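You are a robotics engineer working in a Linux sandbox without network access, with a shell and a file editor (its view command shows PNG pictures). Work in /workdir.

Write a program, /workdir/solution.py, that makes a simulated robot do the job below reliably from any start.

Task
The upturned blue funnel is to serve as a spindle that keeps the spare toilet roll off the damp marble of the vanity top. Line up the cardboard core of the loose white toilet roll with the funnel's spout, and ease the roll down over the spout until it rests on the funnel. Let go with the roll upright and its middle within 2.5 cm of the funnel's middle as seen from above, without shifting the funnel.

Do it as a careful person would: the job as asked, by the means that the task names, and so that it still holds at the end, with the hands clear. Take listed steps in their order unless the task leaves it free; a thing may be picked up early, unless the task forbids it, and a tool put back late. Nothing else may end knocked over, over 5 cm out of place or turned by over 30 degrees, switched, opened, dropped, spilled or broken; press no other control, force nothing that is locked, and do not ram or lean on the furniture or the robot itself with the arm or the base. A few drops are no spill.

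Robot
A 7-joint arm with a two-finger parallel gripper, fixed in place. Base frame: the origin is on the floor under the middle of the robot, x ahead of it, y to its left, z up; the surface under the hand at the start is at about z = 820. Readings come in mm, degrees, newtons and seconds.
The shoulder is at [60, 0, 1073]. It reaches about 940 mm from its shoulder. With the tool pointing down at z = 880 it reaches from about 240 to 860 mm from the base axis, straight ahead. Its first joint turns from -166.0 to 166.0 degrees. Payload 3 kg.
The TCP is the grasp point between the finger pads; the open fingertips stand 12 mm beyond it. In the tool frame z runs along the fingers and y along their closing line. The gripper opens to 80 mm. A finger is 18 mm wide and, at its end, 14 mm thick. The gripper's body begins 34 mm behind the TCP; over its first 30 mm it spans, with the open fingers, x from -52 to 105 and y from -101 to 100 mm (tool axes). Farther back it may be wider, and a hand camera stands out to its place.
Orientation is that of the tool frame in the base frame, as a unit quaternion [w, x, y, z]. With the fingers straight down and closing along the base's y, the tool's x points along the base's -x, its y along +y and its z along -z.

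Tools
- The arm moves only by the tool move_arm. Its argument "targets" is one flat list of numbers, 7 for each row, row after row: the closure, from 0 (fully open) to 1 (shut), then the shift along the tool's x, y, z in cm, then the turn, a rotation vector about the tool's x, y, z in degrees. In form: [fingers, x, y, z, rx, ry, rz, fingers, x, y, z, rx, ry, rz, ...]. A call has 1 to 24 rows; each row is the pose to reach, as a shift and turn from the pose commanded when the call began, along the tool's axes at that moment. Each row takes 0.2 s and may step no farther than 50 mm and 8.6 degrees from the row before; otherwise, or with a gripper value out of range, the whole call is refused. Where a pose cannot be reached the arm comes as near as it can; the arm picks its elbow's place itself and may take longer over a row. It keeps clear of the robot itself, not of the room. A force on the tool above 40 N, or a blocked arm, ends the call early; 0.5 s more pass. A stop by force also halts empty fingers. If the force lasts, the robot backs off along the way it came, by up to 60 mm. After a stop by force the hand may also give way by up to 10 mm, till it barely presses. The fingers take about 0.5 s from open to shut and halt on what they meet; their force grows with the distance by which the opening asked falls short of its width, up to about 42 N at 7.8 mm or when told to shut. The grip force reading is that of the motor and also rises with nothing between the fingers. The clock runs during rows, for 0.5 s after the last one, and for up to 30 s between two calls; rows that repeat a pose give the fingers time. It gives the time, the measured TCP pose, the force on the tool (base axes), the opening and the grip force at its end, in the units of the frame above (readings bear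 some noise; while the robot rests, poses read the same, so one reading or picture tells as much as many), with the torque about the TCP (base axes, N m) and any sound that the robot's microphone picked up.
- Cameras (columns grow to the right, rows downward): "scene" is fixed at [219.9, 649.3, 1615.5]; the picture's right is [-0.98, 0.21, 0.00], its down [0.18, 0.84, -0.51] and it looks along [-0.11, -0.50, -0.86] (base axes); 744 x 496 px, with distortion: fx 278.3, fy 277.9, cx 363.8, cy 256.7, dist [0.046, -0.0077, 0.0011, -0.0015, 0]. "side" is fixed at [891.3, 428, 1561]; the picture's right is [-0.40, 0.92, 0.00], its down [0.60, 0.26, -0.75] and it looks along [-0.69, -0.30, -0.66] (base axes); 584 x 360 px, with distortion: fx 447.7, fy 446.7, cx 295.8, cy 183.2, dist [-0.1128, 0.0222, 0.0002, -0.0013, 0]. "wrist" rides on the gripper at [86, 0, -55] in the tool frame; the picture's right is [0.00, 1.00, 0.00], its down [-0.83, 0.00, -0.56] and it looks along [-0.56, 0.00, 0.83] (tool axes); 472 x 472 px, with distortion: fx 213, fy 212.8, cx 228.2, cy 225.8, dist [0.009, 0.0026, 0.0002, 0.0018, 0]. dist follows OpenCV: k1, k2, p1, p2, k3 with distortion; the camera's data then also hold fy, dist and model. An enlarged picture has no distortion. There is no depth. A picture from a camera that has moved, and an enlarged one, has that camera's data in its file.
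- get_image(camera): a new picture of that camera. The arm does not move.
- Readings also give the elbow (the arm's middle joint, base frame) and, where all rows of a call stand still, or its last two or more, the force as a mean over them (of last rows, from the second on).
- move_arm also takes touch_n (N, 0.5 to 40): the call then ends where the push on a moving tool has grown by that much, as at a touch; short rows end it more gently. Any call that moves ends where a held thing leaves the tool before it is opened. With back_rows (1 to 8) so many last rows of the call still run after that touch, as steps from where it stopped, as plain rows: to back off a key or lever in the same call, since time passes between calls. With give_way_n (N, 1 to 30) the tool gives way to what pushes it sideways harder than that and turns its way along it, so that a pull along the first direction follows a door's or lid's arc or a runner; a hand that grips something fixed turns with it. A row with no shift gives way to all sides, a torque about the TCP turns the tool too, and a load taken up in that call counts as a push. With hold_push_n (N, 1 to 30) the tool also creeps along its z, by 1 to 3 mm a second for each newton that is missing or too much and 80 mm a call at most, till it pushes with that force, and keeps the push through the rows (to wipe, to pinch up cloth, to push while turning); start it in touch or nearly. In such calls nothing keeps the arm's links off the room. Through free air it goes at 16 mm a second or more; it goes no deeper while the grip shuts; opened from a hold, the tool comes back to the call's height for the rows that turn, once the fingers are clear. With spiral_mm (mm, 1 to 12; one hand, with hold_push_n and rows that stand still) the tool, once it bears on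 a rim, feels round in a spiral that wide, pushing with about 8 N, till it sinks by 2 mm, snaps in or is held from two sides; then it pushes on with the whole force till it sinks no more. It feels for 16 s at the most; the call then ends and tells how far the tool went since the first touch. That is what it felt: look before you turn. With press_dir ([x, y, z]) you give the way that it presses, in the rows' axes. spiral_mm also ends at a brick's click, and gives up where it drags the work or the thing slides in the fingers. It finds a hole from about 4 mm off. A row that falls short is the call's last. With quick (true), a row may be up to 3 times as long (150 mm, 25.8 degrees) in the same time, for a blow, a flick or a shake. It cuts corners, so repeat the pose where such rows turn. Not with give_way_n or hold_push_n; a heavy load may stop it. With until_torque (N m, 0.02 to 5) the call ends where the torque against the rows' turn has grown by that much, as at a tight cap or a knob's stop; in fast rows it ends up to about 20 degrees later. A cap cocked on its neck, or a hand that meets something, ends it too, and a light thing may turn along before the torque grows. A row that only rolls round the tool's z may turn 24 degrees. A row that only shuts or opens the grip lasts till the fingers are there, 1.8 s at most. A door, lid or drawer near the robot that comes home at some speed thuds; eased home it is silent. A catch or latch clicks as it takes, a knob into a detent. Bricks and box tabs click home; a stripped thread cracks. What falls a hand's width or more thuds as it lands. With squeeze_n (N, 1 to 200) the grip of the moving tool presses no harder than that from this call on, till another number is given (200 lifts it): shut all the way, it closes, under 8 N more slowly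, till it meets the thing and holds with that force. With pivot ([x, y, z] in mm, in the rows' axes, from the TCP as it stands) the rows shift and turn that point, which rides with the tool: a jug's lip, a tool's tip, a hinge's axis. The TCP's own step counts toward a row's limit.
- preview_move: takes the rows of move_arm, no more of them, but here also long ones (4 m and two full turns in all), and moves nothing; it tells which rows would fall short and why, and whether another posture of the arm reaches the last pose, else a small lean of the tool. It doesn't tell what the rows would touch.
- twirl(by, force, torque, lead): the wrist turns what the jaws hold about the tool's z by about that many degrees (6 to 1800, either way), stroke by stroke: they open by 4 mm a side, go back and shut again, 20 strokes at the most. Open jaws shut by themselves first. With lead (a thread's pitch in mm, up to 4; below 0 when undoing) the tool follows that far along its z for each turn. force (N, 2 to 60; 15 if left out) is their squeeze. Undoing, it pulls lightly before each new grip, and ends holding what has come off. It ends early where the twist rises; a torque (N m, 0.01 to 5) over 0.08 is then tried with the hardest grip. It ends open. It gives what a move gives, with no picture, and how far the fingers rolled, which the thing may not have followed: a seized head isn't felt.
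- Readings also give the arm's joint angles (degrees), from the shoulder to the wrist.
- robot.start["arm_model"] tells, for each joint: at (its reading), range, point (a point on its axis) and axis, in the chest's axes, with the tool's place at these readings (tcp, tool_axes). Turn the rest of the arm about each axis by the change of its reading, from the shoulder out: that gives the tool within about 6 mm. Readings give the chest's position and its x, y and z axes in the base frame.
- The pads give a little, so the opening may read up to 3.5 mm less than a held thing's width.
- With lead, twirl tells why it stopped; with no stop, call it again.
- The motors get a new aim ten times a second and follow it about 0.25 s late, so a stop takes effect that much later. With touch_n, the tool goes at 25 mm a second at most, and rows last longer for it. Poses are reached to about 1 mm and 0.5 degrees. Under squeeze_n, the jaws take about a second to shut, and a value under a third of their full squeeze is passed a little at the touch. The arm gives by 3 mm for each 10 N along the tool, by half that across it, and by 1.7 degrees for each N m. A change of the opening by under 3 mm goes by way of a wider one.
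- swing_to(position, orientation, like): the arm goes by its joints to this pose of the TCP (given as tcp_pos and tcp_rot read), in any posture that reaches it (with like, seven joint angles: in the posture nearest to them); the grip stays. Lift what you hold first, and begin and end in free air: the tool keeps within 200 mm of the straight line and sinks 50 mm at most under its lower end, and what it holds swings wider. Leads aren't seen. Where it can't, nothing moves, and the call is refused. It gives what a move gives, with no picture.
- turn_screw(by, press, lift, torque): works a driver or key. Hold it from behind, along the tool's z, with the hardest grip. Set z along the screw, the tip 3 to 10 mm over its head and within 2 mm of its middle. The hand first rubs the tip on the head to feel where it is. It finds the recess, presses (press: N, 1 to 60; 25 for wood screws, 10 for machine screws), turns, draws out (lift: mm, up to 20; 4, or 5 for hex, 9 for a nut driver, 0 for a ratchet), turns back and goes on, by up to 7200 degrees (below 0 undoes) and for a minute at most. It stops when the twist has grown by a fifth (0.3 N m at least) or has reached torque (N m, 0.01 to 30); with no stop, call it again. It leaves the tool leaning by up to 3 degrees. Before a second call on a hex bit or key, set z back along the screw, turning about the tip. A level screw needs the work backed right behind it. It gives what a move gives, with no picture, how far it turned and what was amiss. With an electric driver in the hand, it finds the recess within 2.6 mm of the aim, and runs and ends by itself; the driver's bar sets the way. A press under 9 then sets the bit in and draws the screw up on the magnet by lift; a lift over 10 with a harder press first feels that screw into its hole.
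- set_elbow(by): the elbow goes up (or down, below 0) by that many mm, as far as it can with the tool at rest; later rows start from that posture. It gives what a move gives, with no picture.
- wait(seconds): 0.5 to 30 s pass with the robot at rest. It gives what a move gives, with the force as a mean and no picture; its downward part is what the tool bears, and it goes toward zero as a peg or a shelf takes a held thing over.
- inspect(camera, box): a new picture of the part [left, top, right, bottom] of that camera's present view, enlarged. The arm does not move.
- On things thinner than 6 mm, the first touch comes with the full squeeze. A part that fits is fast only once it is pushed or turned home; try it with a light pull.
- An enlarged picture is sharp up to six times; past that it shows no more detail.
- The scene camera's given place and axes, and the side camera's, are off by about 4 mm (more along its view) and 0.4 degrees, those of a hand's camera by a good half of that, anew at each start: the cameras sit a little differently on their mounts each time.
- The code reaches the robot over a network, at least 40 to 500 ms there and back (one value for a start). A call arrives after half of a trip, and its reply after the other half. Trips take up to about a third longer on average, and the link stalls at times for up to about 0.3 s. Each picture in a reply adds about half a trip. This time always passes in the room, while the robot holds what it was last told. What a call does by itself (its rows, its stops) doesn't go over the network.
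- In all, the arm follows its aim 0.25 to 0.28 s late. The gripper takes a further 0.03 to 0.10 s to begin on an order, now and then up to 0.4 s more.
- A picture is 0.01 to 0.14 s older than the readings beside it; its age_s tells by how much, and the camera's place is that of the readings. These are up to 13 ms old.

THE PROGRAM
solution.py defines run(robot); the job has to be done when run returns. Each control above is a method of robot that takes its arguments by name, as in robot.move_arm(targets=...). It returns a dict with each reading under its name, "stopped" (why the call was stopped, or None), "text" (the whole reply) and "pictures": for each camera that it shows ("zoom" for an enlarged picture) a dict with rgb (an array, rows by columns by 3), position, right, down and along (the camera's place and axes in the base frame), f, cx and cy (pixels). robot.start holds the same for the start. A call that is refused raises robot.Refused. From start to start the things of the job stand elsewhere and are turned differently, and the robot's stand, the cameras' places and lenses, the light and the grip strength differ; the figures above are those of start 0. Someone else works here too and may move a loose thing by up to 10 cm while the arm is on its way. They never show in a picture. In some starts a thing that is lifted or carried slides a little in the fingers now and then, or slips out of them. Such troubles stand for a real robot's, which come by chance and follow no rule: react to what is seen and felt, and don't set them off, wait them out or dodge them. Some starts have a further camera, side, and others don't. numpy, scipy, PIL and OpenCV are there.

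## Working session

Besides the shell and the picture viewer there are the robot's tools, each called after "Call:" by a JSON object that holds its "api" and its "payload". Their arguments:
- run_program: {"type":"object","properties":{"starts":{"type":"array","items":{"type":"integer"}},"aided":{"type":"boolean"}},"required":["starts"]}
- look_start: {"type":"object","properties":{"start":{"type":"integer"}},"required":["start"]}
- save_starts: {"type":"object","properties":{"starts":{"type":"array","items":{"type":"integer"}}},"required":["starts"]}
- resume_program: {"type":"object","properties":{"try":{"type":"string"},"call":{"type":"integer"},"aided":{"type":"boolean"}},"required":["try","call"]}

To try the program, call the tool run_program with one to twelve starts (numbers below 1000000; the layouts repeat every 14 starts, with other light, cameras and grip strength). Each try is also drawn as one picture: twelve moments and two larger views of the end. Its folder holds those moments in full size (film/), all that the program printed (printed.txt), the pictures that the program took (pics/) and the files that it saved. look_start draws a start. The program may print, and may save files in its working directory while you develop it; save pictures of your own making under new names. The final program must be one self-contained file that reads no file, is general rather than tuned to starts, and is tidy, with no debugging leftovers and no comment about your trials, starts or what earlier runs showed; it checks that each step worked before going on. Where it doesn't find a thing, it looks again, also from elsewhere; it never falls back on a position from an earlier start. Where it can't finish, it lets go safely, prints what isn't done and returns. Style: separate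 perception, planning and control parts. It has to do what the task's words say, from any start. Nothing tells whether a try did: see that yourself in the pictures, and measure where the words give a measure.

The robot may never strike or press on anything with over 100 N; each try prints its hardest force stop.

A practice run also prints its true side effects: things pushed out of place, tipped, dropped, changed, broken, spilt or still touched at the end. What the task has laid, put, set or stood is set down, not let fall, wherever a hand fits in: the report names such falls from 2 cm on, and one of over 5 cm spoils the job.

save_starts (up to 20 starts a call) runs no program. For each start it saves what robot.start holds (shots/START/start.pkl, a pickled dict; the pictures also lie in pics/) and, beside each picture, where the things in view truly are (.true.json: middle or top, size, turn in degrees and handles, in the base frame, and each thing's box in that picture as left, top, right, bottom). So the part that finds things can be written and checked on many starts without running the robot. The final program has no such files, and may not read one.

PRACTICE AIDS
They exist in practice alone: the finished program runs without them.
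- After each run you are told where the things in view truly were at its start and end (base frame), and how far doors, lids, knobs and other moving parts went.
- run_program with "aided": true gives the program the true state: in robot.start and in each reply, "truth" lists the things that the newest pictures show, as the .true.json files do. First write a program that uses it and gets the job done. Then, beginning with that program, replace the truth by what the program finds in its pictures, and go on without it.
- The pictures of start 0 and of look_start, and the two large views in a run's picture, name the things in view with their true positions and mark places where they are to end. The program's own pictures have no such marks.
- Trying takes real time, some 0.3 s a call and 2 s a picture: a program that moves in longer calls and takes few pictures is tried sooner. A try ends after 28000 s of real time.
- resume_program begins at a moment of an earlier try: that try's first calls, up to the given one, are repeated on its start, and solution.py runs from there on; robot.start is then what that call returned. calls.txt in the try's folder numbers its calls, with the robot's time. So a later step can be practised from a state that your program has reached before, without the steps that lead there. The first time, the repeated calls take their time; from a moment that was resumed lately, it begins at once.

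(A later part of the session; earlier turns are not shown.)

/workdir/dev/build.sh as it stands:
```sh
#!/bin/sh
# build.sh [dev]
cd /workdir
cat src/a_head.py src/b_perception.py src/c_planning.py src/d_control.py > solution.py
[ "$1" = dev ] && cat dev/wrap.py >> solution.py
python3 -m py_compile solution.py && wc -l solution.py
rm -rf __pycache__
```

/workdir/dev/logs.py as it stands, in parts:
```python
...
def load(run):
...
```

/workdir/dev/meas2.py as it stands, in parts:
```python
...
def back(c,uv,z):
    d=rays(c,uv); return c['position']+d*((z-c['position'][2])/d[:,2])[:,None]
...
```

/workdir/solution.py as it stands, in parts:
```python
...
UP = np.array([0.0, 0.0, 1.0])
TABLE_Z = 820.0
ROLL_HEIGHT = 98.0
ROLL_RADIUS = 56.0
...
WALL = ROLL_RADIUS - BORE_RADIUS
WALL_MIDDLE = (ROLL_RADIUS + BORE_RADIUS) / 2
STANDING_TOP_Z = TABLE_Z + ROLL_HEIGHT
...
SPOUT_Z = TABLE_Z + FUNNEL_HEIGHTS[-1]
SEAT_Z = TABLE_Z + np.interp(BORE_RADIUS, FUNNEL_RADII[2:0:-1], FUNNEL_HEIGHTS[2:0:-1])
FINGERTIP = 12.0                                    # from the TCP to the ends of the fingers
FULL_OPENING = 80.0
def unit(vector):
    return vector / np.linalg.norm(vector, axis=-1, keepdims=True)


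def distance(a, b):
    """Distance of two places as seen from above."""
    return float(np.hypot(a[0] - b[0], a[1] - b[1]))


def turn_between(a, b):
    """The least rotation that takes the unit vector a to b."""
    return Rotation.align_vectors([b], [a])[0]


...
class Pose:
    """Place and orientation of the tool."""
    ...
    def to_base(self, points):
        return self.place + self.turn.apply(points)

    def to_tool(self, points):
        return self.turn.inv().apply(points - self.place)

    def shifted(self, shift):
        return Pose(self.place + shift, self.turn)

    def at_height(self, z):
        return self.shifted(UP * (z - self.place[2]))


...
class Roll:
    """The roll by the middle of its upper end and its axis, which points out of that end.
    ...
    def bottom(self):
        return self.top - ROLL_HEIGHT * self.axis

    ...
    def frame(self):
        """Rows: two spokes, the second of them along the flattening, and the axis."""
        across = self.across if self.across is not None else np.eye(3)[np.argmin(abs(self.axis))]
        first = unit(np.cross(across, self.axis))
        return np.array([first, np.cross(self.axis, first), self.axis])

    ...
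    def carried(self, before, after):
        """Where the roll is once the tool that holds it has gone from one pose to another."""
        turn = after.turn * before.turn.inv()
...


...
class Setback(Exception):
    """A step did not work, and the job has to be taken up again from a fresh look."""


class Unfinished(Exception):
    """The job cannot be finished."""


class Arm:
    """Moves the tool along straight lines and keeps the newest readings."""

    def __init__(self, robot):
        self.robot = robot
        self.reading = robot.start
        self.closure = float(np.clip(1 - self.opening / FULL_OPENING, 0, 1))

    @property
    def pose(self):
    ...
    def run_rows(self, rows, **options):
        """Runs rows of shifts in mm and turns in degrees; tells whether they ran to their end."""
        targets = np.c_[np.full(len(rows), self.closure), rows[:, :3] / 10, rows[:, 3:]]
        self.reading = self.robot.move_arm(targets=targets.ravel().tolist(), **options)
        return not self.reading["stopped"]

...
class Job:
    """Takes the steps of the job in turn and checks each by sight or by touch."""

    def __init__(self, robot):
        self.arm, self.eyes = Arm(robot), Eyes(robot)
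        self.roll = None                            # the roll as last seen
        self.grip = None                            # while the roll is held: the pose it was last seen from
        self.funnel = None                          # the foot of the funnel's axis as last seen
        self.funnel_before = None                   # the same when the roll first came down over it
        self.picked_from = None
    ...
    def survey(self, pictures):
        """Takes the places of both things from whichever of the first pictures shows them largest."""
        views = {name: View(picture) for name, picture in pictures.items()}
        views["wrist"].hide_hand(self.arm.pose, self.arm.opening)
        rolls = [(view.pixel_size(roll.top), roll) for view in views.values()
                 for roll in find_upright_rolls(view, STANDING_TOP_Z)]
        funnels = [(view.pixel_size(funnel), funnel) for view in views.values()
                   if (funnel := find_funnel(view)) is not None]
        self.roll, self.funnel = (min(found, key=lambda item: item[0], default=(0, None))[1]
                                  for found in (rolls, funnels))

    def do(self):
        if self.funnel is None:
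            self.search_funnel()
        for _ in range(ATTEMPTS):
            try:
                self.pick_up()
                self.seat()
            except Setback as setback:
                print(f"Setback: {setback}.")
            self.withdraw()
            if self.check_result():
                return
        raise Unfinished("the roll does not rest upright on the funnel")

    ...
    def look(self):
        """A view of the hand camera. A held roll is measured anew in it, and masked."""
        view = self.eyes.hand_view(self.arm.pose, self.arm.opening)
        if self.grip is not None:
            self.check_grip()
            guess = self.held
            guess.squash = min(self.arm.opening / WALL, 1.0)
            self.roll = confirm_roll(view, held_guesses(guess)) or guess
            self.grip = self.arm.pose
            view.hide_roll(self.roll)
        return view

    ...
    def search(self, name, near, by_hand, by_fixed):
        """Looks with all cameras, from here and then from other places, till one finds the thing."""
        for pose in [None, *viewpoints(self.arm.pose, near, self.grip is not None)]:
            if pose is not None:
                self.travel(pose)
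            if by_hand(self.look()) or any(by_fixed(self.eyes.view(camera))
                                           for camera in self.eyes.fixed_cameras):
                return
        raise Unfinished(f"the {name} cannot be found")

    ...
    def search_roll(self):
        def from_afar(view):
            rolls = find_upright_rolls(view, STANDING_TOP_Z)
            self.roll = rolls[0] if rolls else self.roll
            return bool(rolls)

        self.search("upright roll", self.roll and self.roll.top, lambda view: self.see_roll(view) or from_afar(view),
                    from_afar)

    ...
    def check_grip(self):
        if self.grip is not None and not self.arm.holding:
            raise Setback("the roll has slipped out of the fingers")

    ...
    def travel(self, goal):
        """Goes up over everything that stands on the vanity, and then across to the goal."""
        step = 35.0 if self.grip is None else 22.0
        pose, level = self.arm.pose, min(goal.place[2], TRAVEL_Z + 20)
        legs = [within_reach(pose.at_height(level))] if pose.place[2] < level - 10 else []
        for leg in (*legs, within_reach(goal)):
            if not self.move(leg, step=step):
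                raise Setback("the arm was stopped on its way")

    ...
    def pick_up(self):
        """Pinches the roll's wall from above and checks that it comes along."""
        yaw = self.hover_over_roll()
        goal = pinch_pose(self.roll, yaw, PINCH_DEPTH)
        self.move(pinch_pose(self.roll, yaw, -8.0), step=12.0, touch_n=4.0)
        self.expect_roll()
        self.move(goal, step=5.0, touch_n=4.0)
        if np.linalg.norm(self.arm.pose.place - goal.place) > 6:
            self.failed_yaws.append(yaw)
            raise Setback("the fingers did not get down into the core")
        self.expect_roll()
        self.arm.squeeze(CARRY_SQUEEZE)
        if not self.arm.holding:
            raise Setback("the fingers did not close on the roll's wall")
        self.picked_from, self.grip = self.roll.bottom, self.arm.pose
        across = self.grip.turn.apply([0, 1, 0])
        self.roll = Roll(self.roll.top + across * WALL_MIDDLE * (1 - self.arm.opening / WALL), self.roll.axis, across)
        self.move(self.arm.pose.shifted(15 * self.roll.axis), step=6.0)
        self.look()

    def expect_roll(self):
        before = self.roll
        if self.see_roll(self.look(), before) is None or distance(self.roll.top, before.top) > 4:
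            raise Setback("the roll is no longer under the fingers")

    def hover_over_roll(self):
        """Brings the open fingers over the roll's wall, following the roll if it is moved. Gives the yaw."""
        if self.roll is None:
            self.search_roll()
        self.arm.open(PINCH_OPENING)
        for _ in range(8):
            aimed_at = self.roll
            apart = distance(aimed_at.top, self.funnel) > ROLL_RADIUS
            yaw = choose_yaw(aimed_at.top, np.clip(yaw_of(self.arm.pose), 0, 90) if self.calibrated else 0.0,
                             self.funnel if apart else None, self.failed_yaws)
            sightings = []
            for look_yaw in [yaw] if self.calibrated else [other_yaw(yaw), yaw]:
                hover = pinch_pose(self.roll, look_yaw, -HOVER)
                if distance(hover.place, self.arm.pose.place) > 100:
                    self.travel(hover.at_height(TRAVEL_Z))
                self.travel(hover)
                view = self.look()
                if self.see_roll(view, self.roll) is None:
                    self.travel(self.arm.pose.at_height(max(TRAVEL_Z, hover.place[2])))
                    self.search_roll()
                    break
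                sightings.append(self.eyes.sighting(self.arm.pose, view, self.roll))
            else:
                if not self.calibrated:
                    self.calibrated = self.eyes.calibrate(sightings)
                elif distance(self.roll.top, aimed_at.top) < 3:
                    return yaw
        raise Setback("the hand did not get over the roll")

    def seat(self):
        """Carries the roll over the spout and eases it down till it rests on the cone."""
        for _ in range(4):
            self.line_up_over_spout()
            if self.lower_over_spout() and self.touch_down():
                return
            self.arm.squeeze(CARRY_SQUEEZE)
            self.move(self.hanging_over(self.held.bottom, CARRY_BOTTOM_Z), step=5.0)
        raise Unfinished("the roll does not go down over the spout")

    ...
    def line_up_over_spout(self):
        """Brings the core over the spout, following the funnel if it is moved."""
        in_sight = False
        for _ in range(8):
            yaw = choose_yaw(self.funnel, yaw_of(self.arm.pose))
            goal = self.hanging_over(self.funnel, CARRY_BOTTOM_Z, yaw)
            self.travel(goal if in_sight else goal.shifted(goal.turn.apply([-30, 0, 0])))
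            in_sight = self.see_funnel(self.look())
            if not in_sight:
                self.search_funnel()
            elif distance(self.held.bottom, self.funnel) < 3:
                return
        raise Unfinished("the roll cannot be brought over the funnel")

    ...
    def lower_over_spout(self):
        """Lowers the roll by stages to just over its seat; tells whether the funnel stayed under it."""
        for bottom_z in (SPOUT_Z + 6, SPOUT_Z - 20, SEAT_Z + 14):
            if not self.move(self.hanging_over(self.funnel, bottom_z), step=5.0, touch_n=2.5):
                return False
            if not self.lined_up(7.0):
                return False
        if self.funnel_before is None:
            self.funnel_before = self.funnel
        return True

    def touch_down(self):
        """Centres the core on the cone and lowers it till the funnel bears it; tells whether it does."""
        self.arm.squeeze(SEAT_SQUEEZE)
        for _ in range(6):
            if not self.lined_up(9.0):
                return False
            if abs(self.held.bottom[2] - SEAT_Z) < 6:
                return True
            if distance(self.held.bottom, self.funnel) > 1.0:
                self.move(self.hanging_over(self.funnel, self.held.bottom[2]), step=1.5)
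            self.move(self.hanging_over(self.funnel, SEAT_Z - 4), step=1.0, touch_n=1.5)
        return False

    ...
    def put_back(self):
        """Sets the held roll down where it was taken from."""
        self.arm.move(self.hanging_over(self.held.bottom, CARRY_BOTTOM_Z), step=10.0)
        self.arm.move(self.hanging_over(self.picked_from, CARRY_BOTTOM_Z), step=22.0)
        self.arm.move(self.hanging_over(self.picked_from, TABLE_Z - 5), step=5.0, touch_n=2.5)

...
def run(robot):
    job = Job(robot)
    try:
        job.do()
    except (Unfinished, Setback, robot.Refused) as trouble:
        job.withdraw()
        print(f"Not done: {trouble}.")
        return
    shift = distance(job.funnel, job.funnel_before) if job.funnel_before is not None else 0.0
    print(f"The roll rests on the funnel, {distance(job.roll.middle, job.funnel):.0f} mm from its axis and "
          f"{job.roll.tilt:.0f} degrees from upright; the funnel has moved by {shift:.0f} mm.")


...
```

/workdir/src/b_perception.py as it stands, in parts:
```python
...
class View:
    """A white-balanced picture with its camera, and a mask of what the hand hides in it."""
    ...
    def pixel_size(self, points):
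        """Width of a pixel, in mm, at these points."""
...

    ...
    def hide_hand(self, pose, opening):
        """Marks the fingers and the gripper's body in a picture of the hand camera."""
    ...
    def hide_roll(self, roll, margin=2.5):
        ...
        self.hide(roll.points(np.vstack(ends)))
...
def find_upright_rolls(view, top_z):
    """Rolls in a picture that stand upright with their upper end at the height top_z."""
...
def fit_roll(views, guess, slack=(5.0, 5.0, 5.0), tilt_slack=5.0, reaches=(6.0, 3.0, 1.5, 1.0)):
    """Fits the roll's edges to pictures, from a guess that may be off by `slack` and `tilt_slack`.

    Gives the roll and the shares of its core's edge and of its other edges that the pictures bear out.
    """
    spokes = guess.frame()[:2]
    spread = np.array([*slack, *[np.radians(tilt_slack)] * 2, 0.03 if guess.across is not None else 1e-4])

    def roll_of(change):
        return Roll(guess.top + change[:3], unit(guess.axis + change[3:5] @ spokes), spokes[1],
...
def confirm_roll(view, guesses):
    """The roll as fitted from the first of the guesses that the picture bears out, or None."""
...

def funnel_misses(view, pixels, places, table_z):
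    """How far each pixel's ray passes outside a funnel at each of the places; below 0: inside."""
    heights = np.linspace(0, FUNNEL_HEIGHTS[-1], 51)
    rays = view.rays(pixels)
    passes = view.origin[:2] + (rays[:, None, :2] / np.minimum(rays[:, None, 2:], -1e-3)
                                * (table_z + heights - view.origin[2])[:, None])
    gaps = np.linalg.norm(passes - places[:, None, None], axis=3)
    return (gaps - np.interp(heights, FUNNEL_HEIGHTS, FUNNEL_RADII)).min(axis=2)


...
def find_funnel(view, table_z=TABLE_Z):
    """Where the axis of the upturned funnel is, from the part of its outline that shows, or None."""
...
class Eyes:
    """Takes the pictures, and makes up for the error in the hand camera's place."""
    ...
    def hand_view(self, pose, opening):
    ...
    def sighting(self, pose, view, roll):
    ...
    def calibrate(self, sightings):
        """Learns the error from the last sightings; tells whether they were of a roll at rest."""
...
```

```bash
cd /workdir && cat > src/c_planning.py <<'EOF'


# ------------------------------------------------------------------------------------ planning

SHOULDER = np.array([60.0, 0.0, 1073.0])
WRIST_BACK, WRIST_INWARD = 207.0, 88.0              # from the TCP to the wrist joint
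WRIST_REACH = 705.0
FINGERS_DOWN = Rotation.from_euler("y", 180, degrees=True)
YAWS = np.arange(-30.0, 141.0, 10.0)                # these keep the gripper's bulk away from the wall
BODY_LOW, BODY_HIGH = np.array([-52.0, -101.0]), np.array([105.0, 100.0])

PINCH_DEPTH = 25.0                                  # keeps the fingertips above the spout's tip
PINCH_OPENING = 60.0
HOVER = 42.0                                        # of the fingertips over the roll: the core shows whole
CARRY_BOTTOM_Z = SPOUT_Z + 25.0
TRAVEL_Z = CARRY_BOTTOM_Z + ROLL_HEIGHT - PINCH_DEPTH + FINGERTIP
SURVEY_Z = 1200.0


def yawed(yaw):
    return Rotation.from_euler("z", yaw, degrees=True) * FINGERS_DOWN


def yaw_of(pose):
    x, y, _ = pose.turn.apply([0, 1, 0])
    return float(np.degrees(np.arctan2(-x, y)))


def outward(place):
    return unit((place - SHOULDER) * [1, 1, 0])


def spare_reach(pose):
    """How much farther out than this pose the tool could go."""
    fingers = pose.turn.apply(UP)
    inward = unit(fingers * (outward(pose.place) @ fingers) - outward(pose.place))
    wrist = pose.place - WRIST_BACK * fingers + WRIST_INWARD * inward
    return np.sqrt(max(WRIST_REACH ** 2 - (wrist[2] - SHOULDER[2]) ** 2, 0.0)) - distance(wrist, SHOULDER)


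def leaned_into_reach(pose, pivot, most=14):
    """The pose, with the fingers pointed outward about the pivot by as many degrees as it takes."""
    for degrees in range(most + 1):
        lean = Rotation.from_rotvec(degrees * np.cross(outward(pose.place), UP), degrees=True)
        leaned = Pose(pivot + lean.apply(pose.place - pivot), lean * pose.turn)
        if spare_reach(leaned) >= 0:
            break
    return leaned


def drawn_into_reach(pose):
    return pose.shifted(outward(pose.place) * min(spare_reach(pose), 0.0))


def pinch_pose(roll, yaw, depth):
    """The tool astride the roll's wall with its fingertips so deep in the core; below 0: over it."""
    turn = yawed(yaw) if roll.tilt < 2 else turn_between(UP, roll.axis) * yawed(yaw)
    pose = Pose(roll.top + turn.apply([0, WALL_MIDDLE, depth - FINGERTIP]), turn)
    return leaned_into_reach(pose, pose.to_base([0, 0, FINGERTIP - max(depth, 0) / 2]))


def hanging_pose(pose, held, bottom, yaw):
    """The pose in which the roll that is held at `pose` hangs upright with its lower end at `bottom`."""
    turn = yawed(yaw)
    axis = (turn * pose.turn.inv()).apply(held.axis)
    if axis[2] < np.cos(np.radians(2)):
        turn = turn_between(axis, UP) * turn
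    return leaned_into_reach(Pose(bottom - turn.apply(pose.to_tool(held.bottom)), turn), bottom)


def choose_yaw(place, present, spout=None, failed=()):
    """The yaw for holding a roll at this place: in reach, clear of a spout, and with little turning."""
    def cost(yaw):
        pose = Pose(place + yawed(yaw).apply([0, WALL_MIDDLE, 0]), yawed(yaw)).at_height(TRAVEL_Z)
        total = abs(yaw - present) / 100 + max(0.0, 20 - spare_reach(pose)) / 10
        if spout is not None:
            spot = pose.to_tool(spout)[:2]
            total += max(0.0, 45 - np.linalg.norm(spot - np.clip(spot, BODY_LOW, BODY_HIGH))) / 10
        return total + sum(abs(yaw - other) < 40 for other in failed)

    return min(YAWS, key=cost)


def other_yaw(yaw):
    """A yaw for a second look at the same thing."""
    return yaw + 60 if yaw + 60 <= YAWS[-1] else yaw - 60


def viewpoints(pose, near, holding):
    """Poses to look from, first round the place where a thing was last seen and then all over."""
    z = max(pose.place[2], TRAVEL_Z) if holding else SURVEY_Z
    if near is not None:
        for offset in ((-110, 0, 0), (-40, -130, 0), (-40, 200, 0)) if holding else ((0, 0, 0), (120, 0, 0)):
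            yield Pose(near + pose.turn.apply(offset), pose.turn).at_height(z)
    for bearing in np.radians([40, 10, -20, 65]):
        yield Pose(SHOULDER + 480 * np.array([np.cos(bearing), np.sin(bearing), 0]), yawed(0)).at_height(z)


def rests_on_funnel(roll, funnel, most_tilt):
    return roll.tilt < most_tilt and distance(roll.middle, funnel) < 12 and abs(roll.bottom[2] - SEAT_Z) < 8
EOF
python3 - <<'EOF'
s=open('/workdir/src/b_perception.py').read()
s=s.replace('''def funnel_misses(''','''def slid_guesses(held):
    """Where to look for a held roll: where it was, and where it may have slid to in the fingers."""
    sideways = held.frame()[0]
    return [Roll(held.top - down * held.axis + aside * sideways, held.axis, held.across, held.squash)
            for down in (0, 6, 12, 18) for aside in (0, -5, 5)]


def funnel_misses(''',1)
open('/workdir/src/b_perception.py','w').write(s)
EOF
cat > src/d_control.py <<'EOF'


# ------------------------------------------------------------------------------------- control

CARRY_SQUEEZE = 25.0                                # N
SEAT_SQUEEZE = 4.0                                  # N: lets the core come back to its round shape
ATTEMPTS = 8


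class Setback(Exception):
    """A step did not work, and the job has to be taken up again from a fresh look."""


class Unfinished(Exception):
    """The job cannot be finished."""


class Arm:
    """Moves the tool along straight lines and keeps the newest readings."""

    def __init__(self, robot):
        self.robot = robot
        self.reading = robot.start
        self.closure = float(np.clip(1 - self.opening / FULL_OPENING, 0, 1))

    @property
    def pose(self):
        w, x, y, z = self.reading["tcp_rot"]
        return Pose(np.array(self.reading["tcp_pos"], float), Rotation.from_quat([x, y, z, w]))

    @property
    def opening(self):
        return self.reading["width"]

    @property
    def holding(self):
        return self.closure == 1 and 0.55 * WALL < self.opening < 1.2 * WALL

    def run_rows(self, rows, **options):
        """Runs rows of shifts in mm and turns in degrees; tells whether they ran to their end."""
        targets = np.c_[np.full(len(rows), self.closure), rows[:, :3] / 10, rows[:, 3:]]
        self.reading = self.robot.move_arm(targets=targets.ravel().tolist(), **options)
        return not self.reading["stopped"]

    def move(self, goal, step=35.0, **options):
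        """Goes toward the pose as far as is in reach, by rows of `step` mm; tells whether nothing stopped it."""
        goal = drawn_into_reach(goal)
        for _ in range(12):
            pose = self.pose
            way = np.r_[pose.to_tool(goal.place), (pose.turn.inv() * goal.turn).as_rotvec(degrees=True)]
            count = int(np.ceil(max(np.linalg.norm(way[:3]) / step, np.linalg.norm(way[3:]) / 6, 1)))
            shares = np.arange(1, min(count, 20) + 1) / count
            if "touch_n" not in options:
                shares = np.r_[0.3 / count, shares[:-1], shares[-1] - 0.3 / count, shares[-1]]
            if not self.run_rows(np.outer(np.r_[shares, shares[-1], shares[-1]], way), **options):
                return False
            if count <= 20:
                return True
        return False

    def open(self, opening):
        self.closure = 1 - opening / FULL_OPENING
        self.run_rows(np.zeros((3, 6)))

    def squeeze(self, force):
        self.closure = 1
        self.run_rows(np.zeros((4, 6)), squeeze_n=force)


class Job:
    """Takes the steps of the job in turn and checks each by sight or by touch."""

    def __init__(self, robot):
        self.arm, self.eyes = Arm(robot), Eyes(robot)
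        self.roll = None                            # the roll as last seen
        self.grip = None                            # while the roll is held: the pose it was last seen from
        self.funnel = None                          # the foot of the funnel's axis as last seen
        self.funnel_before = None                   # the same when the roll first came down over it
        self.picked_from = None
        self.failed_yaws = []
        self.calibrated = False
        self.survey(robot.start["pictures"])

    def do(self):
        """Returns once the roll has been eased onto the funnel and is seen to rest there."""
        if self.funnel is None:
            self.search_funnel()
        seatings = 0
        for _ in range(ATTEMPTS):
            try:
                self.pick_up()
                self.seat()
                self.let_go()
                seatings += 1
                self.check_result(most_tilt=6.0 if seatings == 1 else 10.0)
                return
            except Setback as setback:
                print(f"Setback: {setback}.")
                self.free_hand()
                self.search_roll()
        raise Unfinished("the roll does not rest upright on the funnel")

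    # Looking

    def survey(self, pictures):
        """Takes the places of both things from whichever of the first pictures shows them largest."""
        views = {name: View(picture) for name, picture in pictures.items()}
        views["wrist"].hide_hand(self.arm.pose, self.arm.opening)
        rolls = [(view.pixel_size(roll.top), roll) for view in views.values()
                 for roll in find_upright_rolls(view, STANDING_TOP_Z)]
        funnels = [(view.pixel_size(funnel), funnel) for view in views.values()
                   if (funnel := find_funnel(view)) is not None]
        self.roll, self.funnel = (min(found, key=lambda item: item[0], default=(0, None))[1]
                                  for found in (rolls, funnels))

    @property
    def held(self):
        return self.roll.carried(self.grip, self.arm.pose)

    def look(self):
        """A view of the hand camera. A held roll is measured anew in it, and masked."""
        view = self.eyes.hand_view(self.arm.pose, self.arm.opening)
        if self.grip is not None:
            self.check_grip()
            guess = self.held
            guess.squash = min(self.arm.opening / WALL, 1.0)
            self.roll = confirm_roll(view, slid_guesses(guess)) or guess
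            self.grip = self.arm.pose
            view.hide_roll(self.roll)
        return view

    def measure_roll(self, view):
        """Measures the loose roll in a near view of the hand camera; tells whether it showed."""
        guesses = [roll for z in (STANDING_TOP_Z, SEAT_Z + ROLL_HEIGHT) for roll in find_upright_rolls(view, z)]
        roll = confirm_roll(view, guesses if self.roll is None else [*guesses, self.roll])
        self.roll = roll or self.roll
        return roll is not None

    def spot_roll(self, view):
        """Takes the standing roll's place from any view; tells whether it showed."""
        rolls = find_upright_rolls(view, STANDING_TOP_Z)
        self.roll = rolls[0] if rolls else self.roll
        return bool(rolls)

    def spot_funnel(self, view):
        funnel = find_funnel(view)
        if funnel is not None:
            self.funnel = funnel
        return funnel is not None

    def search(self, name, near, by_hand, by_any):
        """Looks with all cameras, from here and then from other places, till one finds the thing."""
        for pose in [None, *viewpoints(self.arm.pose, near, self.grip is not None)]:
            if pose is not None:
                self.travel(pose)
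            view = self.look()
            if by_hand(view) or by_any(view) or any(by_any(self.eyes.view(camera))
                                                    for camera in self.eyes.fixed_cameras):
                return
        raise Unfinished(f"the {name} cannot be found")

    def search_funnel(self):
        self.search("funnel", self.funnel, lambda view: False, self.spot_funnel)

    def search_roll(self):
        self.search("upright roll", self.roll and self.roll.top, self.measure_roll, self.spot_roll)

    # Moving

    def check_grip(self):
        if self.grip is not None and not self.arm.holding:
            raise Setback("the roll has slipped out of the fingers")

    def move(self, goal, **options):
        arrived = self.arm.move(goal, **options)
        self.check_grip()
        return arrived

    def travel(self, goal):
        """Goes up over everything that stands on the vanity, and then across to the goal."""
        pose, level = self.arm.pose, min(goal.place[2], TRAVEL_Z + 20)
        for leg in [pose.at_height(level), goal] if pose.place[2] < level - 10 else [goal]:
            if not self.move(leg, step=35.0 if self.grip is None else 22.0):
                raise Setback("the arm was stopped on its way")

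    def hanging_over(self, place, bottom_z, yaw=None):
        pose = self.arm.pose
        return hanging_pose(pose, self.held, np.array([*place[:2], bottom_z]), yaw_of(pose) if yaw is None else yaw)

    # Picking the roll up

    def pick_up(self):
        """Pinches the roll's wall from above and checks that it comes along."""
        yaw = self.hover_over_roll()
        for depth, step in ((-8.0, 12.0), (PINCH_DEPTH, 5.0)):
            before, goal = self.roll, pinch_pose(self.roll, yaw, depth)
            self.move(goal, step=step, touch_n=4.0)
            if not self.measure_roll(self.look()) or distance(self.roll.top, before.top) > 4:
                raise Setback("the roll is no longer under the fingers")
            if np.linalg.norm(self.arm.pose.place - goal.place) > 6:
                self.failed_yaws.append(yaw)
                raise Setback("the fingers did not get down into the core")
        self.arm.squeeze(CARRY_SQUEEZE)
        if not self.arm.holding:
            raise Setback("the fingers did not close on the roll's wall")
        self.picked_from, self.grip = self.roll.bottom, self.arm.pose
        spoke = WALL_MIDDLE * self.arm.opening / WALL
        self.roll = Roll(self.grip.to_base([0, -spoke, FINGERTIP - PINCH_DEPTH]), -self.grip.turn.apply(UP))
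        self.move(self.grip.shifted(15 * UP), step=6.0)
        self.look()
        if FINGERTIP - self.grip.to_tool(self.roll.top)[2] < PINCH_DEPTH / 2:
            raise Setback("the roll hangs by its edge only")

    def hover_over_roll(self):
        """Brings the open fingers over the roll's wall, following the roll if it is moved. Gives the yaw."""
        if self.roll is None:
            self.search_roll()
        self.arm.open(PINCH_OPENING)
        for _ in range(8):
            aimed_at = self.roll.top
            spout = self.funnel if distance(aimed_at, self.funnel) > ROLL_RADIUS else None
            yaw = choose_yaw(aimed_at, 0.0, spout, self.failed_yaws)
            if not self.calibrated:
                first = self.sight_roll(other_yaw(yaw))
                second = first and self.sight_roll(yaw)
                self.calibrated = bool(second) and self.eyes.calibrate([first, second])
            elif self.sight_roll(yaw) and distance(self.roll.top, aimed_at) < 3:
                return yaw
        raise Setback("the hand did not get over the roll")

    def sight_roll(self, yaw):
        """Measures the roll from just over it and gives that sighting; or looks where it has gone."""
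        hover = pinch_pose(self.roll, yaw, -HOVER)
        if distance(hover.place, self.arm.pose.place) > 100:
            self.travel(hover.at_height(max(TRAVEL_Z, hover.place[2])))
        self.travel(hover)
        view = self.look()
        if self.measure_roll(view):
            return self.eyes.sighting(self.arm.pose, view, self.roll)
        self.travel(hover.shifted(80 * UP))
        self.search_roll()
        return None

    # Seating it

    def seat(self):
        """Carries the roll over the spout and eases it down till it rests on the cone."""
        for _ in range(4):
            self.line_up_over_spout()
            if self.lower_over_spout() and self.touch_down():
                return
            self.arm.squeeze(CARRY_SQUEEZE)
            self.move(self.hanging_over(self.held.bottom, CARRY_BOTTOM_Z), step=5.0)
        raise Unfinished("the roll does not go down over the spout")

    def line_up_over_spout(self):
        """Brings the core over the spout, following the funnel if it is moved."""
        in_sight = False
        for _ in range(8):
            goal = self.hanging_over(self.funnel, CARRY_BOTTOM_Z, choose_yaw(self.funnel, yaw_of(self.arm.pose)))
            self.travel(goal if in_sight else goal.shifted(goal.turn.apply([-30, 0, 0]) * [1, 1, 0]))
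            in_sight = self.spot_funnel(self.look())
            if not in_sight:
                self.search_funnel()
            elif distance(self.held.bottom, self.funnel) < 3.5:
                return
        raise Unfinished("the roll cannot be brought over the funnel")

    def lined_up(self, slack):
        return self.spot_funnel(self.look()) and distance(self.held.bottom, self.funnel) < slack

    def lower_over_spout(self):
        """Lowers the roll by stages to just over its seat; tells whether the funnel stayed under it."""
        for bottom_z in (SPOUT_Z + 6, SPOUT_Z - 20, SEAT_Z + 14):
            if not (self.move(self.hanging_over(self.funnel, bottom_z), step=5.0, touch_n=2.5) and self.lined_up(7.0)):
                return False
        if self.funnel_before is None:
            self.funnel_before = self.funnel
        return True

    def touch_down(self):
        """Centres the core on the cone and lowers it till the funnel bears it; tells whether it does."""
        self.arm.squeeze(SEAT_SQUEEZE)
        for _ in range(6):
            if not self.lined_up(9.0):
                return False
            if abs(self.held.bottom[2] - SEAT_Z) < 6.5:
                return True
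            if distance(self.held.bottom, self.funnel) > 1.0:
                self.move(self.hanging_over(self.funnel, self.held.bottom[2]), step=1.5)
            self.move(self.hanging_over(self.funnel, SEAT_Z - 4), step=1.0, touch_n=1.5)
        return False

    def let_go(self):
        """Slackens the fingers, so that they guide the roll while it rounds out, and then withdraws."""
        pose, squash = self.arm.pose, self.roll.squash
        self.forget_grip()
        self.arm.open(WALL + 2)
        self.arm.move(pose.shifted(pose.turn.apply([0, WALL_MIDDLE * (1 - squash), 0])), step=1.5, touch_n=1.5)
        self.free_hand()

    def check_result(self, most_tilt):
        view = self.look()
        if not self.measure_roll(view):
            raise Setback("the roll is not where it was let go")
        view.hide_roll(self.roll)
        self.spot_funnel(view)
        if not rests_on_funnel(self.roll, self.funnel, most_tilt):
            raise Setback("the roll has not settled upright on the funnel")
        self.arm.move(self.arm.pose.shifted(60 * UP))

    # Getting clear

    def forget_grip(self):
        held = self.held
        self.roll, self.grip = Roll(held.top, held.axis), None

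    def free_hand(self):
        """Opens the fingers and draws them straight back. A roll that hangs in them is set down first."""
        if self.grip is not None:
            if self.arm.holding:
                self.put_back()
            self.forget_grip()
        self.arm.open(PINCH_OPENING)
        pose = self.arm.pose
        if pose.place[2] < TRAVEL_Z - 40:
            self.arm.move(leaned_into_reach(pose.shifted(35 * UP), pose.place + 35 * UP), step=5.0)
        if self.arm.pose.place[2] < TRAVEL_Z - 20:
            self.arm.move(self.arm.pose.at_height(TRAVEL_Z - 10))

    def put_back(self):
        """Sets the held roll down where it was taken from."""
        if distance(self.held.bottom, self.picked_from) > 10:
            self.arm.move(self.hanging_over(self.held.bottom, CARRY_BOTTOM_Z), step=10.0)
            self.arm.move(self.hanging_over(self.picked_from, CARRY_BOTTOM_Z), step=22.0)
        self.arm.move(self.hanging_over(self.picked_from, TABLE_Z - 5), step=4.0, touch_n=2.0)


def run(robot):
    job = Job(robot)
    try:
        job.do()
    except (Unfinished, Setback, robot.Refused) as trouble:
        job.free_hand()
        print(f"Not done, the roll is not seated on the funnel: {trouble}.")
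        return
    print(f"The roll rests on the funnel, {distance(job.roll.middle, job.funnel):.0f} mm from its axis and "
          f"{job.roll.tilt:.0f} degrees from upright; the funnel has moved by "
          f"{distance(job.funnel, job.funnel_before):.0f} mm.")
EOF
dev/build.sh dev; python3 - <<'EOF'
exec(open('/workdir/solution.py').read())
for r in (700,780,805,830,860,900):
    top=SHOULDER*[1,1,0]+np.array([r*np.cos(1),r*np.sin(1),918]); y=choose_yaw(top,0)
    out=[]
    for d in (-42,25):
        p=pinch_pose(Roll(top,UP),y,d); out.append((round(np.degrees(np.arccos(-p.turn.apply(UP)[2]))),round(spare_reach(p))))
    p0=Pose(np.array([500,0,905.]),yawed(0)); held=Roll(p0.to_base([0,-33,-13]),UP)
    for z in (970,951,925,876):
        p=hanging_pose(p0,held,np.array([*top[:2],z]),y); out.append((round(np.degrees(np.arccos(np.clip(-p.turn.apply(UP)[2],-1,1)))),round(spare_reach(p))))
    print(r,y,out)
EOF
```

```text
944 solution.py
700 0.0 [(0, 53), (0, 60), (0, 39), (0, 44), (0, 50), (0, 59)]
780 120.0 [(0, 39), (0, 45), (0, 16), (0, 21), (0, 27), (0, 36)]<stdin>:6: RuntimeWarning: invalid value encountered in arccos
Traceback (most recent call last):
  File "<stdin>", line 6, in <module>
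ValueError: cannot convert float NaN to integer
```

Call:
{"api": "run_program", "payload": {"starts": [86,87,88,89,90,91,92,93,94,95,96,97], "aided": true}}

```text
start 86: the program ran to its end; ended at 71 s after 40 calls; force stops 0; side effects: none; picture: runs/015_start86/film.png
truly, at the start (base frame, mm): toilet roll middle [476.0, 580.0, 869.0], turned 5.0 degrees; funnel middle [552.0, 82.0, 882.0], turned -161.0 degrees
truly, at the end (base frame, mm): toilet roll middle [561.0, 84.0, 926.0], turned 2.0 degrees; funnel middle [551.0, 81.0, 882.0], turned -161.0 degrees
truly, parts that move: left vanity drawer slides from 0 (shut) to 220 (open) mm: 0 at the start, 0 to 0 on the way, 0 at the end; middle vanity drawer slides from 0 (shut) to 300 (open) mm: 0 at the start, 0 to 0 on the way, 0 at the end
The roll rests on the funnel, 1 mm from its axis and 1 degrees from upright; the funnel has moved by 2 mm.

start 87: the program ran to its end; ended at 61 s after 38 calls; force stops 0; side effects: none; picture: runs/015_start87/film.png
truly, at the start (base frame, mm): toilet roll middle [467.0, 569.0, 869.0], turned -2.0 degrees; funnel middle [478.0, 406.0, 882.0], turned 168.0 degrees
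truly, at the end (base frame, mm): toilet roll middle [487.0, 403.0, 926.0], turned -2.0 degrees; funnel middle [478.0, 405.0, 882.0], turned 168.0 degrees; middle vanity drawer middle [467.0, 310.0, 733.0], slid to 0.0 (shut 0.0, open 300.0); soap box middle [520.0, 746.0, 837.0], turned -90.0 degrees
truly, parts that move: left vanity drawer slides from 0 (shut) to 220 (open) mm: 0 at the start, 0 to 0 on the way, 0 at the end; middle vanity drawer slides from 0 (shut) to 300 (open) mm: 0 at the start, 0 to 0 on the way, 0 at the end
The roll rests on the funnel, 1 mm from its axis and 1 degrees from upright; the funnel has moved by 1 mm.

start 88: the program ran to its end; ended at 63 s after 40 calls; force stops 0; side effects: none; picture: runs/015_start88/film.png
truly, at the start (base frame, mm): toilet roll middle [538.0, 437.0, 869.0], turned -175.0 degrees; funnel middle [620.0, 179.0, 882.0], turned -179.0 degrees
truly, at the end (base frame, mm): toilet roll middle [630.0, 179.0, 925.0], turned -179.0 degrees; funnel middle [620.0, 179.0, 882.0], turned -179.0 degrees
truly, parts that move: middle vanity drawer slides from 0 (shut) to 300 (open) mm: 0 at the start, 0 to 0 on the way, 0 at the end; left vanity drawer slides from 0 (shut) to 220 (open) mm: 0 at the start, 0 to 0 on the way, 0 at the end
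The roll rests on the funnel, 1 mm from its axis and 0 degrees from upright; the funnel has moved by 1 mm.

start 89: the program ran to its end; ended at 64 s after 39 calls; force stops 0; side effects: none; picture: runs/015_start89/film.png
truly, at the start (base frame, mm): toilet roll middle [544.0, 599.0, 869.0], turned -88.0 degrees; funnel middle [615.0, 344.0, 882.0], turned -153.0 degrees
truly, at the end (base frame, mm): toilet roll middle [625.0, 349.0, 925.0], turned -92.0 degrees; funnel middle [616.0, 344.0, 882.0], turned -152.0 degrees; middle vanity drawer middle [517.0, 360.0, 733.0], slid to 0.0 (shut 0.0, open 300.0)
truly, parts that move: middle vanity drawer slides from 0 (shut) to 300 (open) mm: 0 at the start, 0 to 0 on the way, 0 at the end; left vanity drawer slides from 0 (shut) to 220 (open) mm: 0 at the start, 0 to 0 on the way, 0 at the end
The roll rests on the funnel, 1 mm from its axis and 1 degrees from upright; the funnel has moved by 1 mm.

start 90: the program ran to its end; ended at 62 s after 38 calls; force stops 0; side effects: none; picture: runs/015_start90/film.png
truly, at the start (base frame, mm): toilet roll middle [385.0, 487.0, 869.0], turned 110.0 degrees; funnel middle [495.0, 217.0, 882.0], turned 89.0 degrees; middle vanity drawer middle [417.0, 260.0, 733.0], slid to 0.0 (shut 0.0, open 300.0); soap box middle [325.0, 630.0, 837.0], turned -90.0 degrees
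truly, at the end (base frame, mm): toilet roll middle [496.0, 206.0, 926.0], turned 114.0 degrees; funnel middle [495.0, 216.0, 882.0], turned 89.0 degrees; middle vanity drawer middle [417.0, 260.0, 733.0], slid to 0.0 (shut 0.0, open 300.0)
truly, parts that move: middle vanity drawer slides from 0 (shut) to 300 (open) mm: 0 at the start, 0 to 0 on the way, 0 at the end; left vanity drawer slides from 0 (shut) to 220 (open) mm: 0 at the start, 0 to 0 on the way, 0 at the end
The roll rests on the funnel, 2 mm from its axis and 1 degrees from upright; the funnel has moved by 1 mm.

start 91: the program ran to its end; ended at 63 s after 37 calls; force stops 0; side effects: none; picture: runs/015_start91/film.png
truly, at the start (base frame, mm): toilet roll middle [592.0, 307.0, 869.0], turned 38.0 degrees; funnel middle [521.0, 119.0, 882.0], turned 146.0 degrees
truly, at the end (base frame, mm): toilet roll middle [528.0, 114.0, 926.0], turned 34.0 degrees; funnel middle [521.0, 119.0, 882.0], turned 146.0 degrees; middle vanity drawer middle [467.0, 260.0, 733.0], slid to 0.0 (shut 0.0, open 300.0)
truly, parts that move: middle vanity drawer slides from 0 (shut) to 300 (open) mm: 0 at the start, 0 to 0 on the way, 0 at the end; left vanity drawer slides from 0 (shut) to 220 (open) mm: 0 at the start, 0 to 0 on the way, 0 at the end
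The roll rests on the funnel, 1 mm from its axis and 0 degrees from upright; the funnel has moved by 1 mm.

start 92: the program ran to its end; ended at 62 s after 38 calls; force stops 0; side effects: none; picture: runs/015_start92/film.png
truly, at the start (base frame, mm): toilet roll middle [579.0, 511.0, 869.0], turned 84.0 degrees; funnel middle [600.0, 128.0, 882.0], turned 98.0 degrees
truly, at the end (base frame, mm): toilet roll middle [601.0, 118.0, 926.0], turned 83.0 degrees; funnel middle [599.0, 128.0, 882.0], turned 98.0 degrees
truly, parts that move: middle vanity drawer slides from 0 (shut) to 300 (open) mm: 0 at the start, 0 to 0 on the way, 0 at the end; left vanity drawer slides from 0 (shut) to 220 (open) mm: 0 at the start, 0 to 0 on the way, 0 at the end
The roll rests on the funnel, 2 mm from its axis and 1 degrees from upright; the funnel has moved by 1 mm.

start 93: the program ran to its end; ended at 65 s after 40 calls; force stops 0; side effects: none; picture: runs/015_start93/film.png
truly, at the start (base frame, mm): toilet roll middle [504.0, 339.0, 869.0], turned 143.0 degrees; funnel middle [470.0, -22.0, 882.0], turned -136.0 degrees; soap box middle [520.0, 483.0, 837.0], turned -90.0 degrees
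truly, at the end (base frame, mm): toilet roll middle [477.0, -16.0, 926.0], turned 144.0 degrees; funnel middle [470.0, -22.0, 882.0], turned -136.0 degrees
truly, parts that move: middle vanity drawer slides from 0 (shut) to 300 (open) mm: 0 at the start, 0 to 0 on the way, 0 at the end
The roll rests on the funnel, 1 mm from its axis and 1 degrees from upright; the funnel has moved by 1 mm.

start 94: the program ran to its end; ended at 150 s after 101 calls; force stops 0; side effects: none; picture: runs/015_start94/film.png
truly, at the start (base frame, mm): toilet roll middle [443.0, 413.0, 869.0], turned -128.0 degrees; funnel middle [506.0, 154.0, 882.0], turned 121.0 degrees
truly, at the end (base frame, mm): toilet roll middle [511.0, 145.0, 926.0], turned -134.0 degrees; funnel middle [506.0, 155.0, 882.0], turned 121.0 degrees
truly, parts that move: middle vanity drawer slides from 0 (shut) to 300 (open) mm: 0 at the start, 0 to 0 on the way, 0 at the end
Setback: the roll hangs by its edge only.
Setback: the roll has slipped out of the fingers.
Setback: the roll has slipped out of the fingers.
Setback: the roll has slipped out of the fingers.
The roll rests on the funnel, 2 mm from its axis and 1 degrees from upright; the funnel has moved by 1 mm.

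start 95: the program ran to its end; ended at 104 s after 53 calls; force stops 0; side effects: none; picture: runs/015_start95/film.png
truly, at the start (base frame, mm): toilet roll middle [514.0, 570.0, 869.0], turned 168.0 degrees; funnel middle [605.0, 100.0, 882.0], turned 103.0 degrees
truly, at the end (base frame, mm): toilet roll middle [606.0, 90.0, 925.0], turned 163.0 degrees; funnel middle [605.0, 101.0, 882.0], turned 103.0 degrees
truly, parts that move: left vanity drawer slides from 0 (shut) to 220 (open) mm: 0 at the start, 0 to 0 on the way, 0 at the end; middle vanity drawer slides from 0 (shut) to 300 (open) mm: 0 at the start, 0 to 0 on the way, 0 at the end
Setback: the roll has slipped out of the fingers.
The roll rests on the funnel, 2 mm from its axis and 1 degrees from upright; the funnel has moved by 1 mm.

start 96: the program ran to its end; ended at 69 s after 41 calls; force stops 0; side effects: none; picture: runs/015_start96/film.png
truly, at the start (base frame, mm): toilet roll middle [430.0, 482.0, 869.0], turned 177.0 degrees; funnel middle [507.0, 671.0, 882.0], turned -22.0 degrees
truly, at the end (base frame, mm): toilet roll middle [499.0, 675.0, 926.0], turned -44.0 degrees; funnel middle [507.0, 671.0, 882.0], turned -22.0 degrees; soap box middle [520.0, 857.0, 837.0], turned -90.0 degrees; left vanity drawer middle [468.0, 810.0, 733.0], slid to 0.0 (shut 0.0, open 220.0); face towel middle [691.0, 908.0, 1331.0]
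truly, parts that move: middle vanity drawer slides from 0 (shut) to 300 (open) mm: 0 at the start, 0 to 0 on the way, 0 at the end; left vanity drawer slides from 0 (shut) to 220 (open) mm: 0 at the start, 0 to 0 on the way, 0 at the end
The roll rests on the funnel, 1 mm from its axis and 1 degrees from upright; the funnel has moved by 1 mm.

start 97: the program ran to its end; ended at 74 s after 38 calls; force stops 0; side effects: none; picture: runs/015_start97/film.png
truly, at the start (base frame, mm): toilet roll middle [414.0, 650.0, 869.0], turned -150.0 degrees; funnel middle [464.0, 394.0, 882.0], turned -156.0 degrees; middle vanity drawer middle [467.0, 360.0, 733.0], slid to 0.0 (shut 0.0, open 300.0)
truly, at the end (base frame, mm): toilet roll middle [473.0, 398.0, 925.0], turned -154.0 degrees; funnel middle [464.0, 394.0, 882.0], turned -156.0 degrees; middle vanity drawer middle [467.0, 360.0, 733.0], slid to 0.0 (shut 0.0, open 300.0)
truly, parts that move: middle vanity drawer slides from 0 (shut) to 300 (open) mm: 0 at the start, 0 to 0 on the way, 0 at the end; left vanity drawer slides from 0 (shut) to 220 (open) mm: 0 at the start, 0 to 0 on the way, 0 at the end
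The roll rests on the funnel, 0 mm from its axis and 0 degrees from upright; the funnel has moved by 0 mm.
```

```bash
cd /workdir && python3 dev/summ.py 015; grep -A8 "squeeze<pick_up" runs/015_start94/trace.txt | cut -c1-190; python3 - <<'EOF'
import pickle,glob
for s in (94,95,93,92,81,61):
    log=pickle.load(open(sorted(glob.glob(f'/workdir/runs/*_start{s}'))[-1]+'/log.pkl','rb'))
    print(s,[(r['width'],r['gripper_force']) for n,k,r in log if k.get('squeeze_n')==25])
EOF
```

```text
015_start86 calls 41 tilt 1 rollNone 0 funNone 0 ['[-3.7 -2.8  7. ]'] 34:slide2(depth 22, tilt 2)
015_start87 calls 39 tilt 1 rollNone 0 funNone 0 ['[-1.6 -1.9  4.9]'] 32:slide3(depth 22, tilt 2)
015_start88 calls 41 tilt 0 rollNone 0 funNone 0 ['[ 2.3 -3.6  1. ]'] 34:slide3(depth 22, tilt 2)
015_start89 calls 40 tilt 1 rollNone 0 funNone 0 ['[-0.7  1.4  8.1]'] 33:slide3(depth 23, tilt 2)
015_start90 calls 39 tilt 1 rollNone 0 funNone 0 ['[ 0.5 -0.5 -4.8]'] 32:slide2(depth 22, tilt 2)
015_start91 calls 38 tilt 1 rollNone 0 funNone 0 ['[ 1.  -1.1 -0.5]'] 31:slide2(depth 22, tilt 2)
015_start92 calls 39 tilt 1 rollNone 0 funNone 0 ['[1.1 0.9 0.2]'] 32:slide2(depth 23, tilt 2)
015_start93 calls 41 tilt 1 rollNone 0 funNone 0 ['[-6.3 -1.6  7.5]'] 34:slide2(depth 22, tilt 2)
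015_start94 calls 102 tilt 1 rollNone 1 funNone 0 ['[-3.8 -2.8  7. ]'] 3:toil moved [61. 33.  0.] 21:slide14(depth 10, tilt 0) 39:STOP 0: the held thing left the tool; t z1053 52:STOP 1: the held thing left the tool; t z1054 65:slide151(depth -126, tilt 0) 66:STOP : the held thing left the tool; th z1056 95:slide3(depth 22, tilt 2)
015_start95 calls 54 tilt 1 rollNone 0 funNone 0 ['[ 1.2  0.  -0.1]'] 17:STOP 1: the held thing left the tool; t z1050 30:slide7(depth 17, tilt 1) 31:slide9(depth 8, tilt 1) 47:slide3(depth 5, tilt 2)
015_start96 calls 42 tilt 1 rollNone 0 funNone 0 ['[-3.4 -0.1  4.8]'] 35:slide3(depth 23, tilt 2)
015_start97 calls 39 tilt 0 rollNone 0 funNone 0 ['[0.1 0.  0. ]'] 3:toil moved [ 14. -55.   0.] 32:slide3(depth 22, tilt 3)
20 move squeeze<pick_up {'squeeze_n': 25.0} t 29.7 [503.2, 484.5, 905.9] yaw 0 w 30.6 [-0.3, 0.5, 2.0] 
21 move pick_up  t 32.2 [504.1, 484.2, 920.3] yaw 0 w 30.3 [-0.6, 0.0, -0.2] 
22 img wrist look<pick_up toil[504.0, 447.0, 869.0]y-130.0t0 funn[506.0, 154.0, 882.0]y121.0t0
      roll mid [505.1 453.9 869.8] bottom [506.2 454.2 820.8] tilt 1.4 sq 0.85 of 12
23 move put_back<free_hand {'touch_n': 2.0} t 34.2 [503.8, 483.9, 920.2] yaw 0 w 30.3 [0.1, -0.2, -0.4] stopped in row 2: the force on the tool changed by as much as was aske
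24 move open<free_hand  t 35.5 [503.0, 484.4, 920.2] yaw 0 w 60.7 [0.3, 1.0, -0.1] 
25 move free_hand  t 38.5 [503.1, 483.3, 954.9] yaw 0 w 60.7 [-1.4, 0.6, 0.7] 
26 move free_hand  t 40.5 [502.5, 482.5, 1046.5] yaw 0 w 60.7 [0.3, -0.1, -0.4] 
27 img wrist look<search<search_roll toil[503.0, 447.0, 869.0]y-130.0t0 funn[506.0, 154.0, 882.0]y121.0t0
--
35 move squeeze<pick_up {'squeeze_n': 25.0} t 52.4 [502.8, 486.0, 905.5] yaw -0 w 30.1 [0.1, 0.0, 0.8] 
36 move pick_up  t 54.3 [503.1, 485.4, 920.4] yaw -0 w 30.0 [-0.7, 0.8, -1.2] 
37 img wrist look<pick_up toil[503.0, 448.0, 884.0]y-132.0t0 funn[506.0, 154.0, 882.0]y121.0t0
      roll mid [502.5 456.5 886.2] bottom [503.7 457.3 837.3] tilt 1.6 sq 0.82 of 12
38 move travel<line_up_over_spout<seat  t 57.4 [503.5, 486.0, 1053.0] yaw -0 w 30.0 [0.2, 0.0, -1.1] 
39 move travel<line_up_over_spout<seat  t 59.8 [522.1, 337.4, 1053.3] yaw -0 w 0.0 [1.6, -2.2, 1.2] stopped in row 10: the held thing left the tool; the commanded pose is
40 move open<free_hand  t 61.4 [521.0, 340.2, 1052.9] yaw 0 w 59.8 [0.3, 0.9, -0.8] 
41 img wrist look<search<search_roll toil[531.0, 385.0, 869.0]y-136.0t0 funn[506.0, 154.0, 882.0]y121.0t0
      roll mid [530.5 385.8 867.9] bottom [530.7 385.8 818.9] tilt 0.2 sq 1.00 of 2
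--
49 move squeeze<pick_up {'squeeze_n': 25.0} t 73.1 [530.7, 424.5, 904.5] yaw 0 w 30.2 [-0.3, -0.6, 0.7] 
50 move pick_up  t 75.1 [530.7, 424.7, 919.1] yaw 0 w 29.4 [-0.4, -0.1, -1.9] 
51 img wrist look<pick_up toil[531.0, 388.0, 884.0]y-135.0t0 funn[506.0, 154.0, 882.0]y121.0t0
      roll mid [530.8 393.7 883.4] bottom [530.8 393.9 834.4] tilt 0.3 sq 0.85 of 12
52 move travel<line_up_over_spout<seat  t 78.3 [530.6, 423.9, 1054.1] yaw 0 w 0.0 [-1.0, -0.6, -1.0] stopped in row 11: the held thing left the tool; the commanded pose is
53 move open<free_hand  t 79.8 [530.6, 423.9, 1054.2] yaw 0 w 60.1 [-0.1, 0.3, 0.9] 
54 img wrist look<search<search_roll toil[533.0, 388.0, 869.0]y-135.0t0 funn[506.0, 154.0, 882.0]y121.0t0
      roll mid [533.1 387.9 867.5] bottom [533.2 387.8 818.5] tilt 0.1 sq 1.00 of 2
55 move open<hover_over_roll<pick_up  t 81.4 [530.6, 423.9, 1054.2] yaw 0 w 60.1 [-0.4, -0.4, -0.7] 
--
62 move squeeze<pick_up {'squeeze_n': 25.0} t 91.5 [532.7, 426.4, 904.9] yaw 0 w 29.7 [-0.1, -0.5, 0.2] 
63 move pick_up  t 93.4 [532.9, 427.0, 919.3] yaw 0 w 29.3 [-0.9, 0.0, 0.0] 
64 img wrist look<pick_up toil[533.0, 391.0, 883.0]y-135.0t0 funn[506.0, 154.0, 882.0]y121.0t0
      roll mid [533.  396.2 883.1] bottom [532.9 396.5 834.1] tilt 0.4 sq 0.85 of 12
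65 move travel<line_up_over_spout<seat  t 96.5 [531.4, 426.4, 1056.1] yaw 0 w 23.7 [0.2, 0.0, 0.3] 
66 move travel<line_up_over_spout<seat  t 97.5 [532.4, 419.1, 1055.7] yaw 0 w 0.2 [-0.4, 0.0, 0.6] stopped in row 3: the held thing left the tool; the commanded pose is 
67 move open<free_hand  t 99.1 [532.0, 419.9, 1054.8] yaw 0 w 60.6 [0.1, 0.0, -0.3] 
68 img wrist look<search<search_roll toil[544.0, 412.0, 869.0]y-133.0t0 funn[506.0, 154.0, 882.0]y121.0t0
      roll mid [543.4 413.1 867.4] bottom [543.5 413.  818.4] tilt 0.2 sq 1.00 of 2
--
76 move squeeze<pick_up {'squeeze_n': 25.0} t 110.5 [542.0, 451.9, 905.3] yaw 0 w 29.7 [0.6, -0.7, 0.0] 
77 move pick_up  t 112.5 [542.1, 452.0, 920.6] yaw 0 w 29.2 [-0.1, 0.2, -1.2] 
78 img wrist look<pick_up toil[542.0, 416.0, 884.0]y-134.0t0 funn[506.0, 154.0, 882.0]y121.0t0
      roll mid [541.7 422.2 885.6] bottom [542.2 422.9 836.6] tilt 1.1 sq 0.84 of 12
79 move travel<line_up_over_spout<seat  t 115.6 [542.0, 451.9, 1053.5] yaw 0 w 29.3 [-0.2, 0.0, -1.8] 
80 move travel<line_up_over_spout<seat  t 119.6 [542.5, 172.5, 1054.5] yaw 0 w 29.3 [0.1, -0.4, -1.2] 
81 img wrist look<line_up_over_spout<seat toil[542.0, 136.0, 1018.0]y-134.0t0 funn[506.0, 154.0, 882.0]y121.0t0
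      roll mid [ 541.7  143.  1019.6] bottom [542.  143.7 970.6] tilt 0.8 sq 0.83 of 12
      funnel [509.6 147.1 820. ]
94 [(30.6, 20.6), (30.1, 21.5), (30.2, 20.7), (29.7, 21.6), (29.7, 22.3)]
95 [(30.5, 23.0), (29.5, 23.9)]
93 [(30.6, 27.0)]
92 [(31.9, 19.8)]
81 [(31.1, 23.2), (30.9, 23.2), (31.1, 20.8)]
61 [(30.5, 21.6), (30.4, 24.2)]
```

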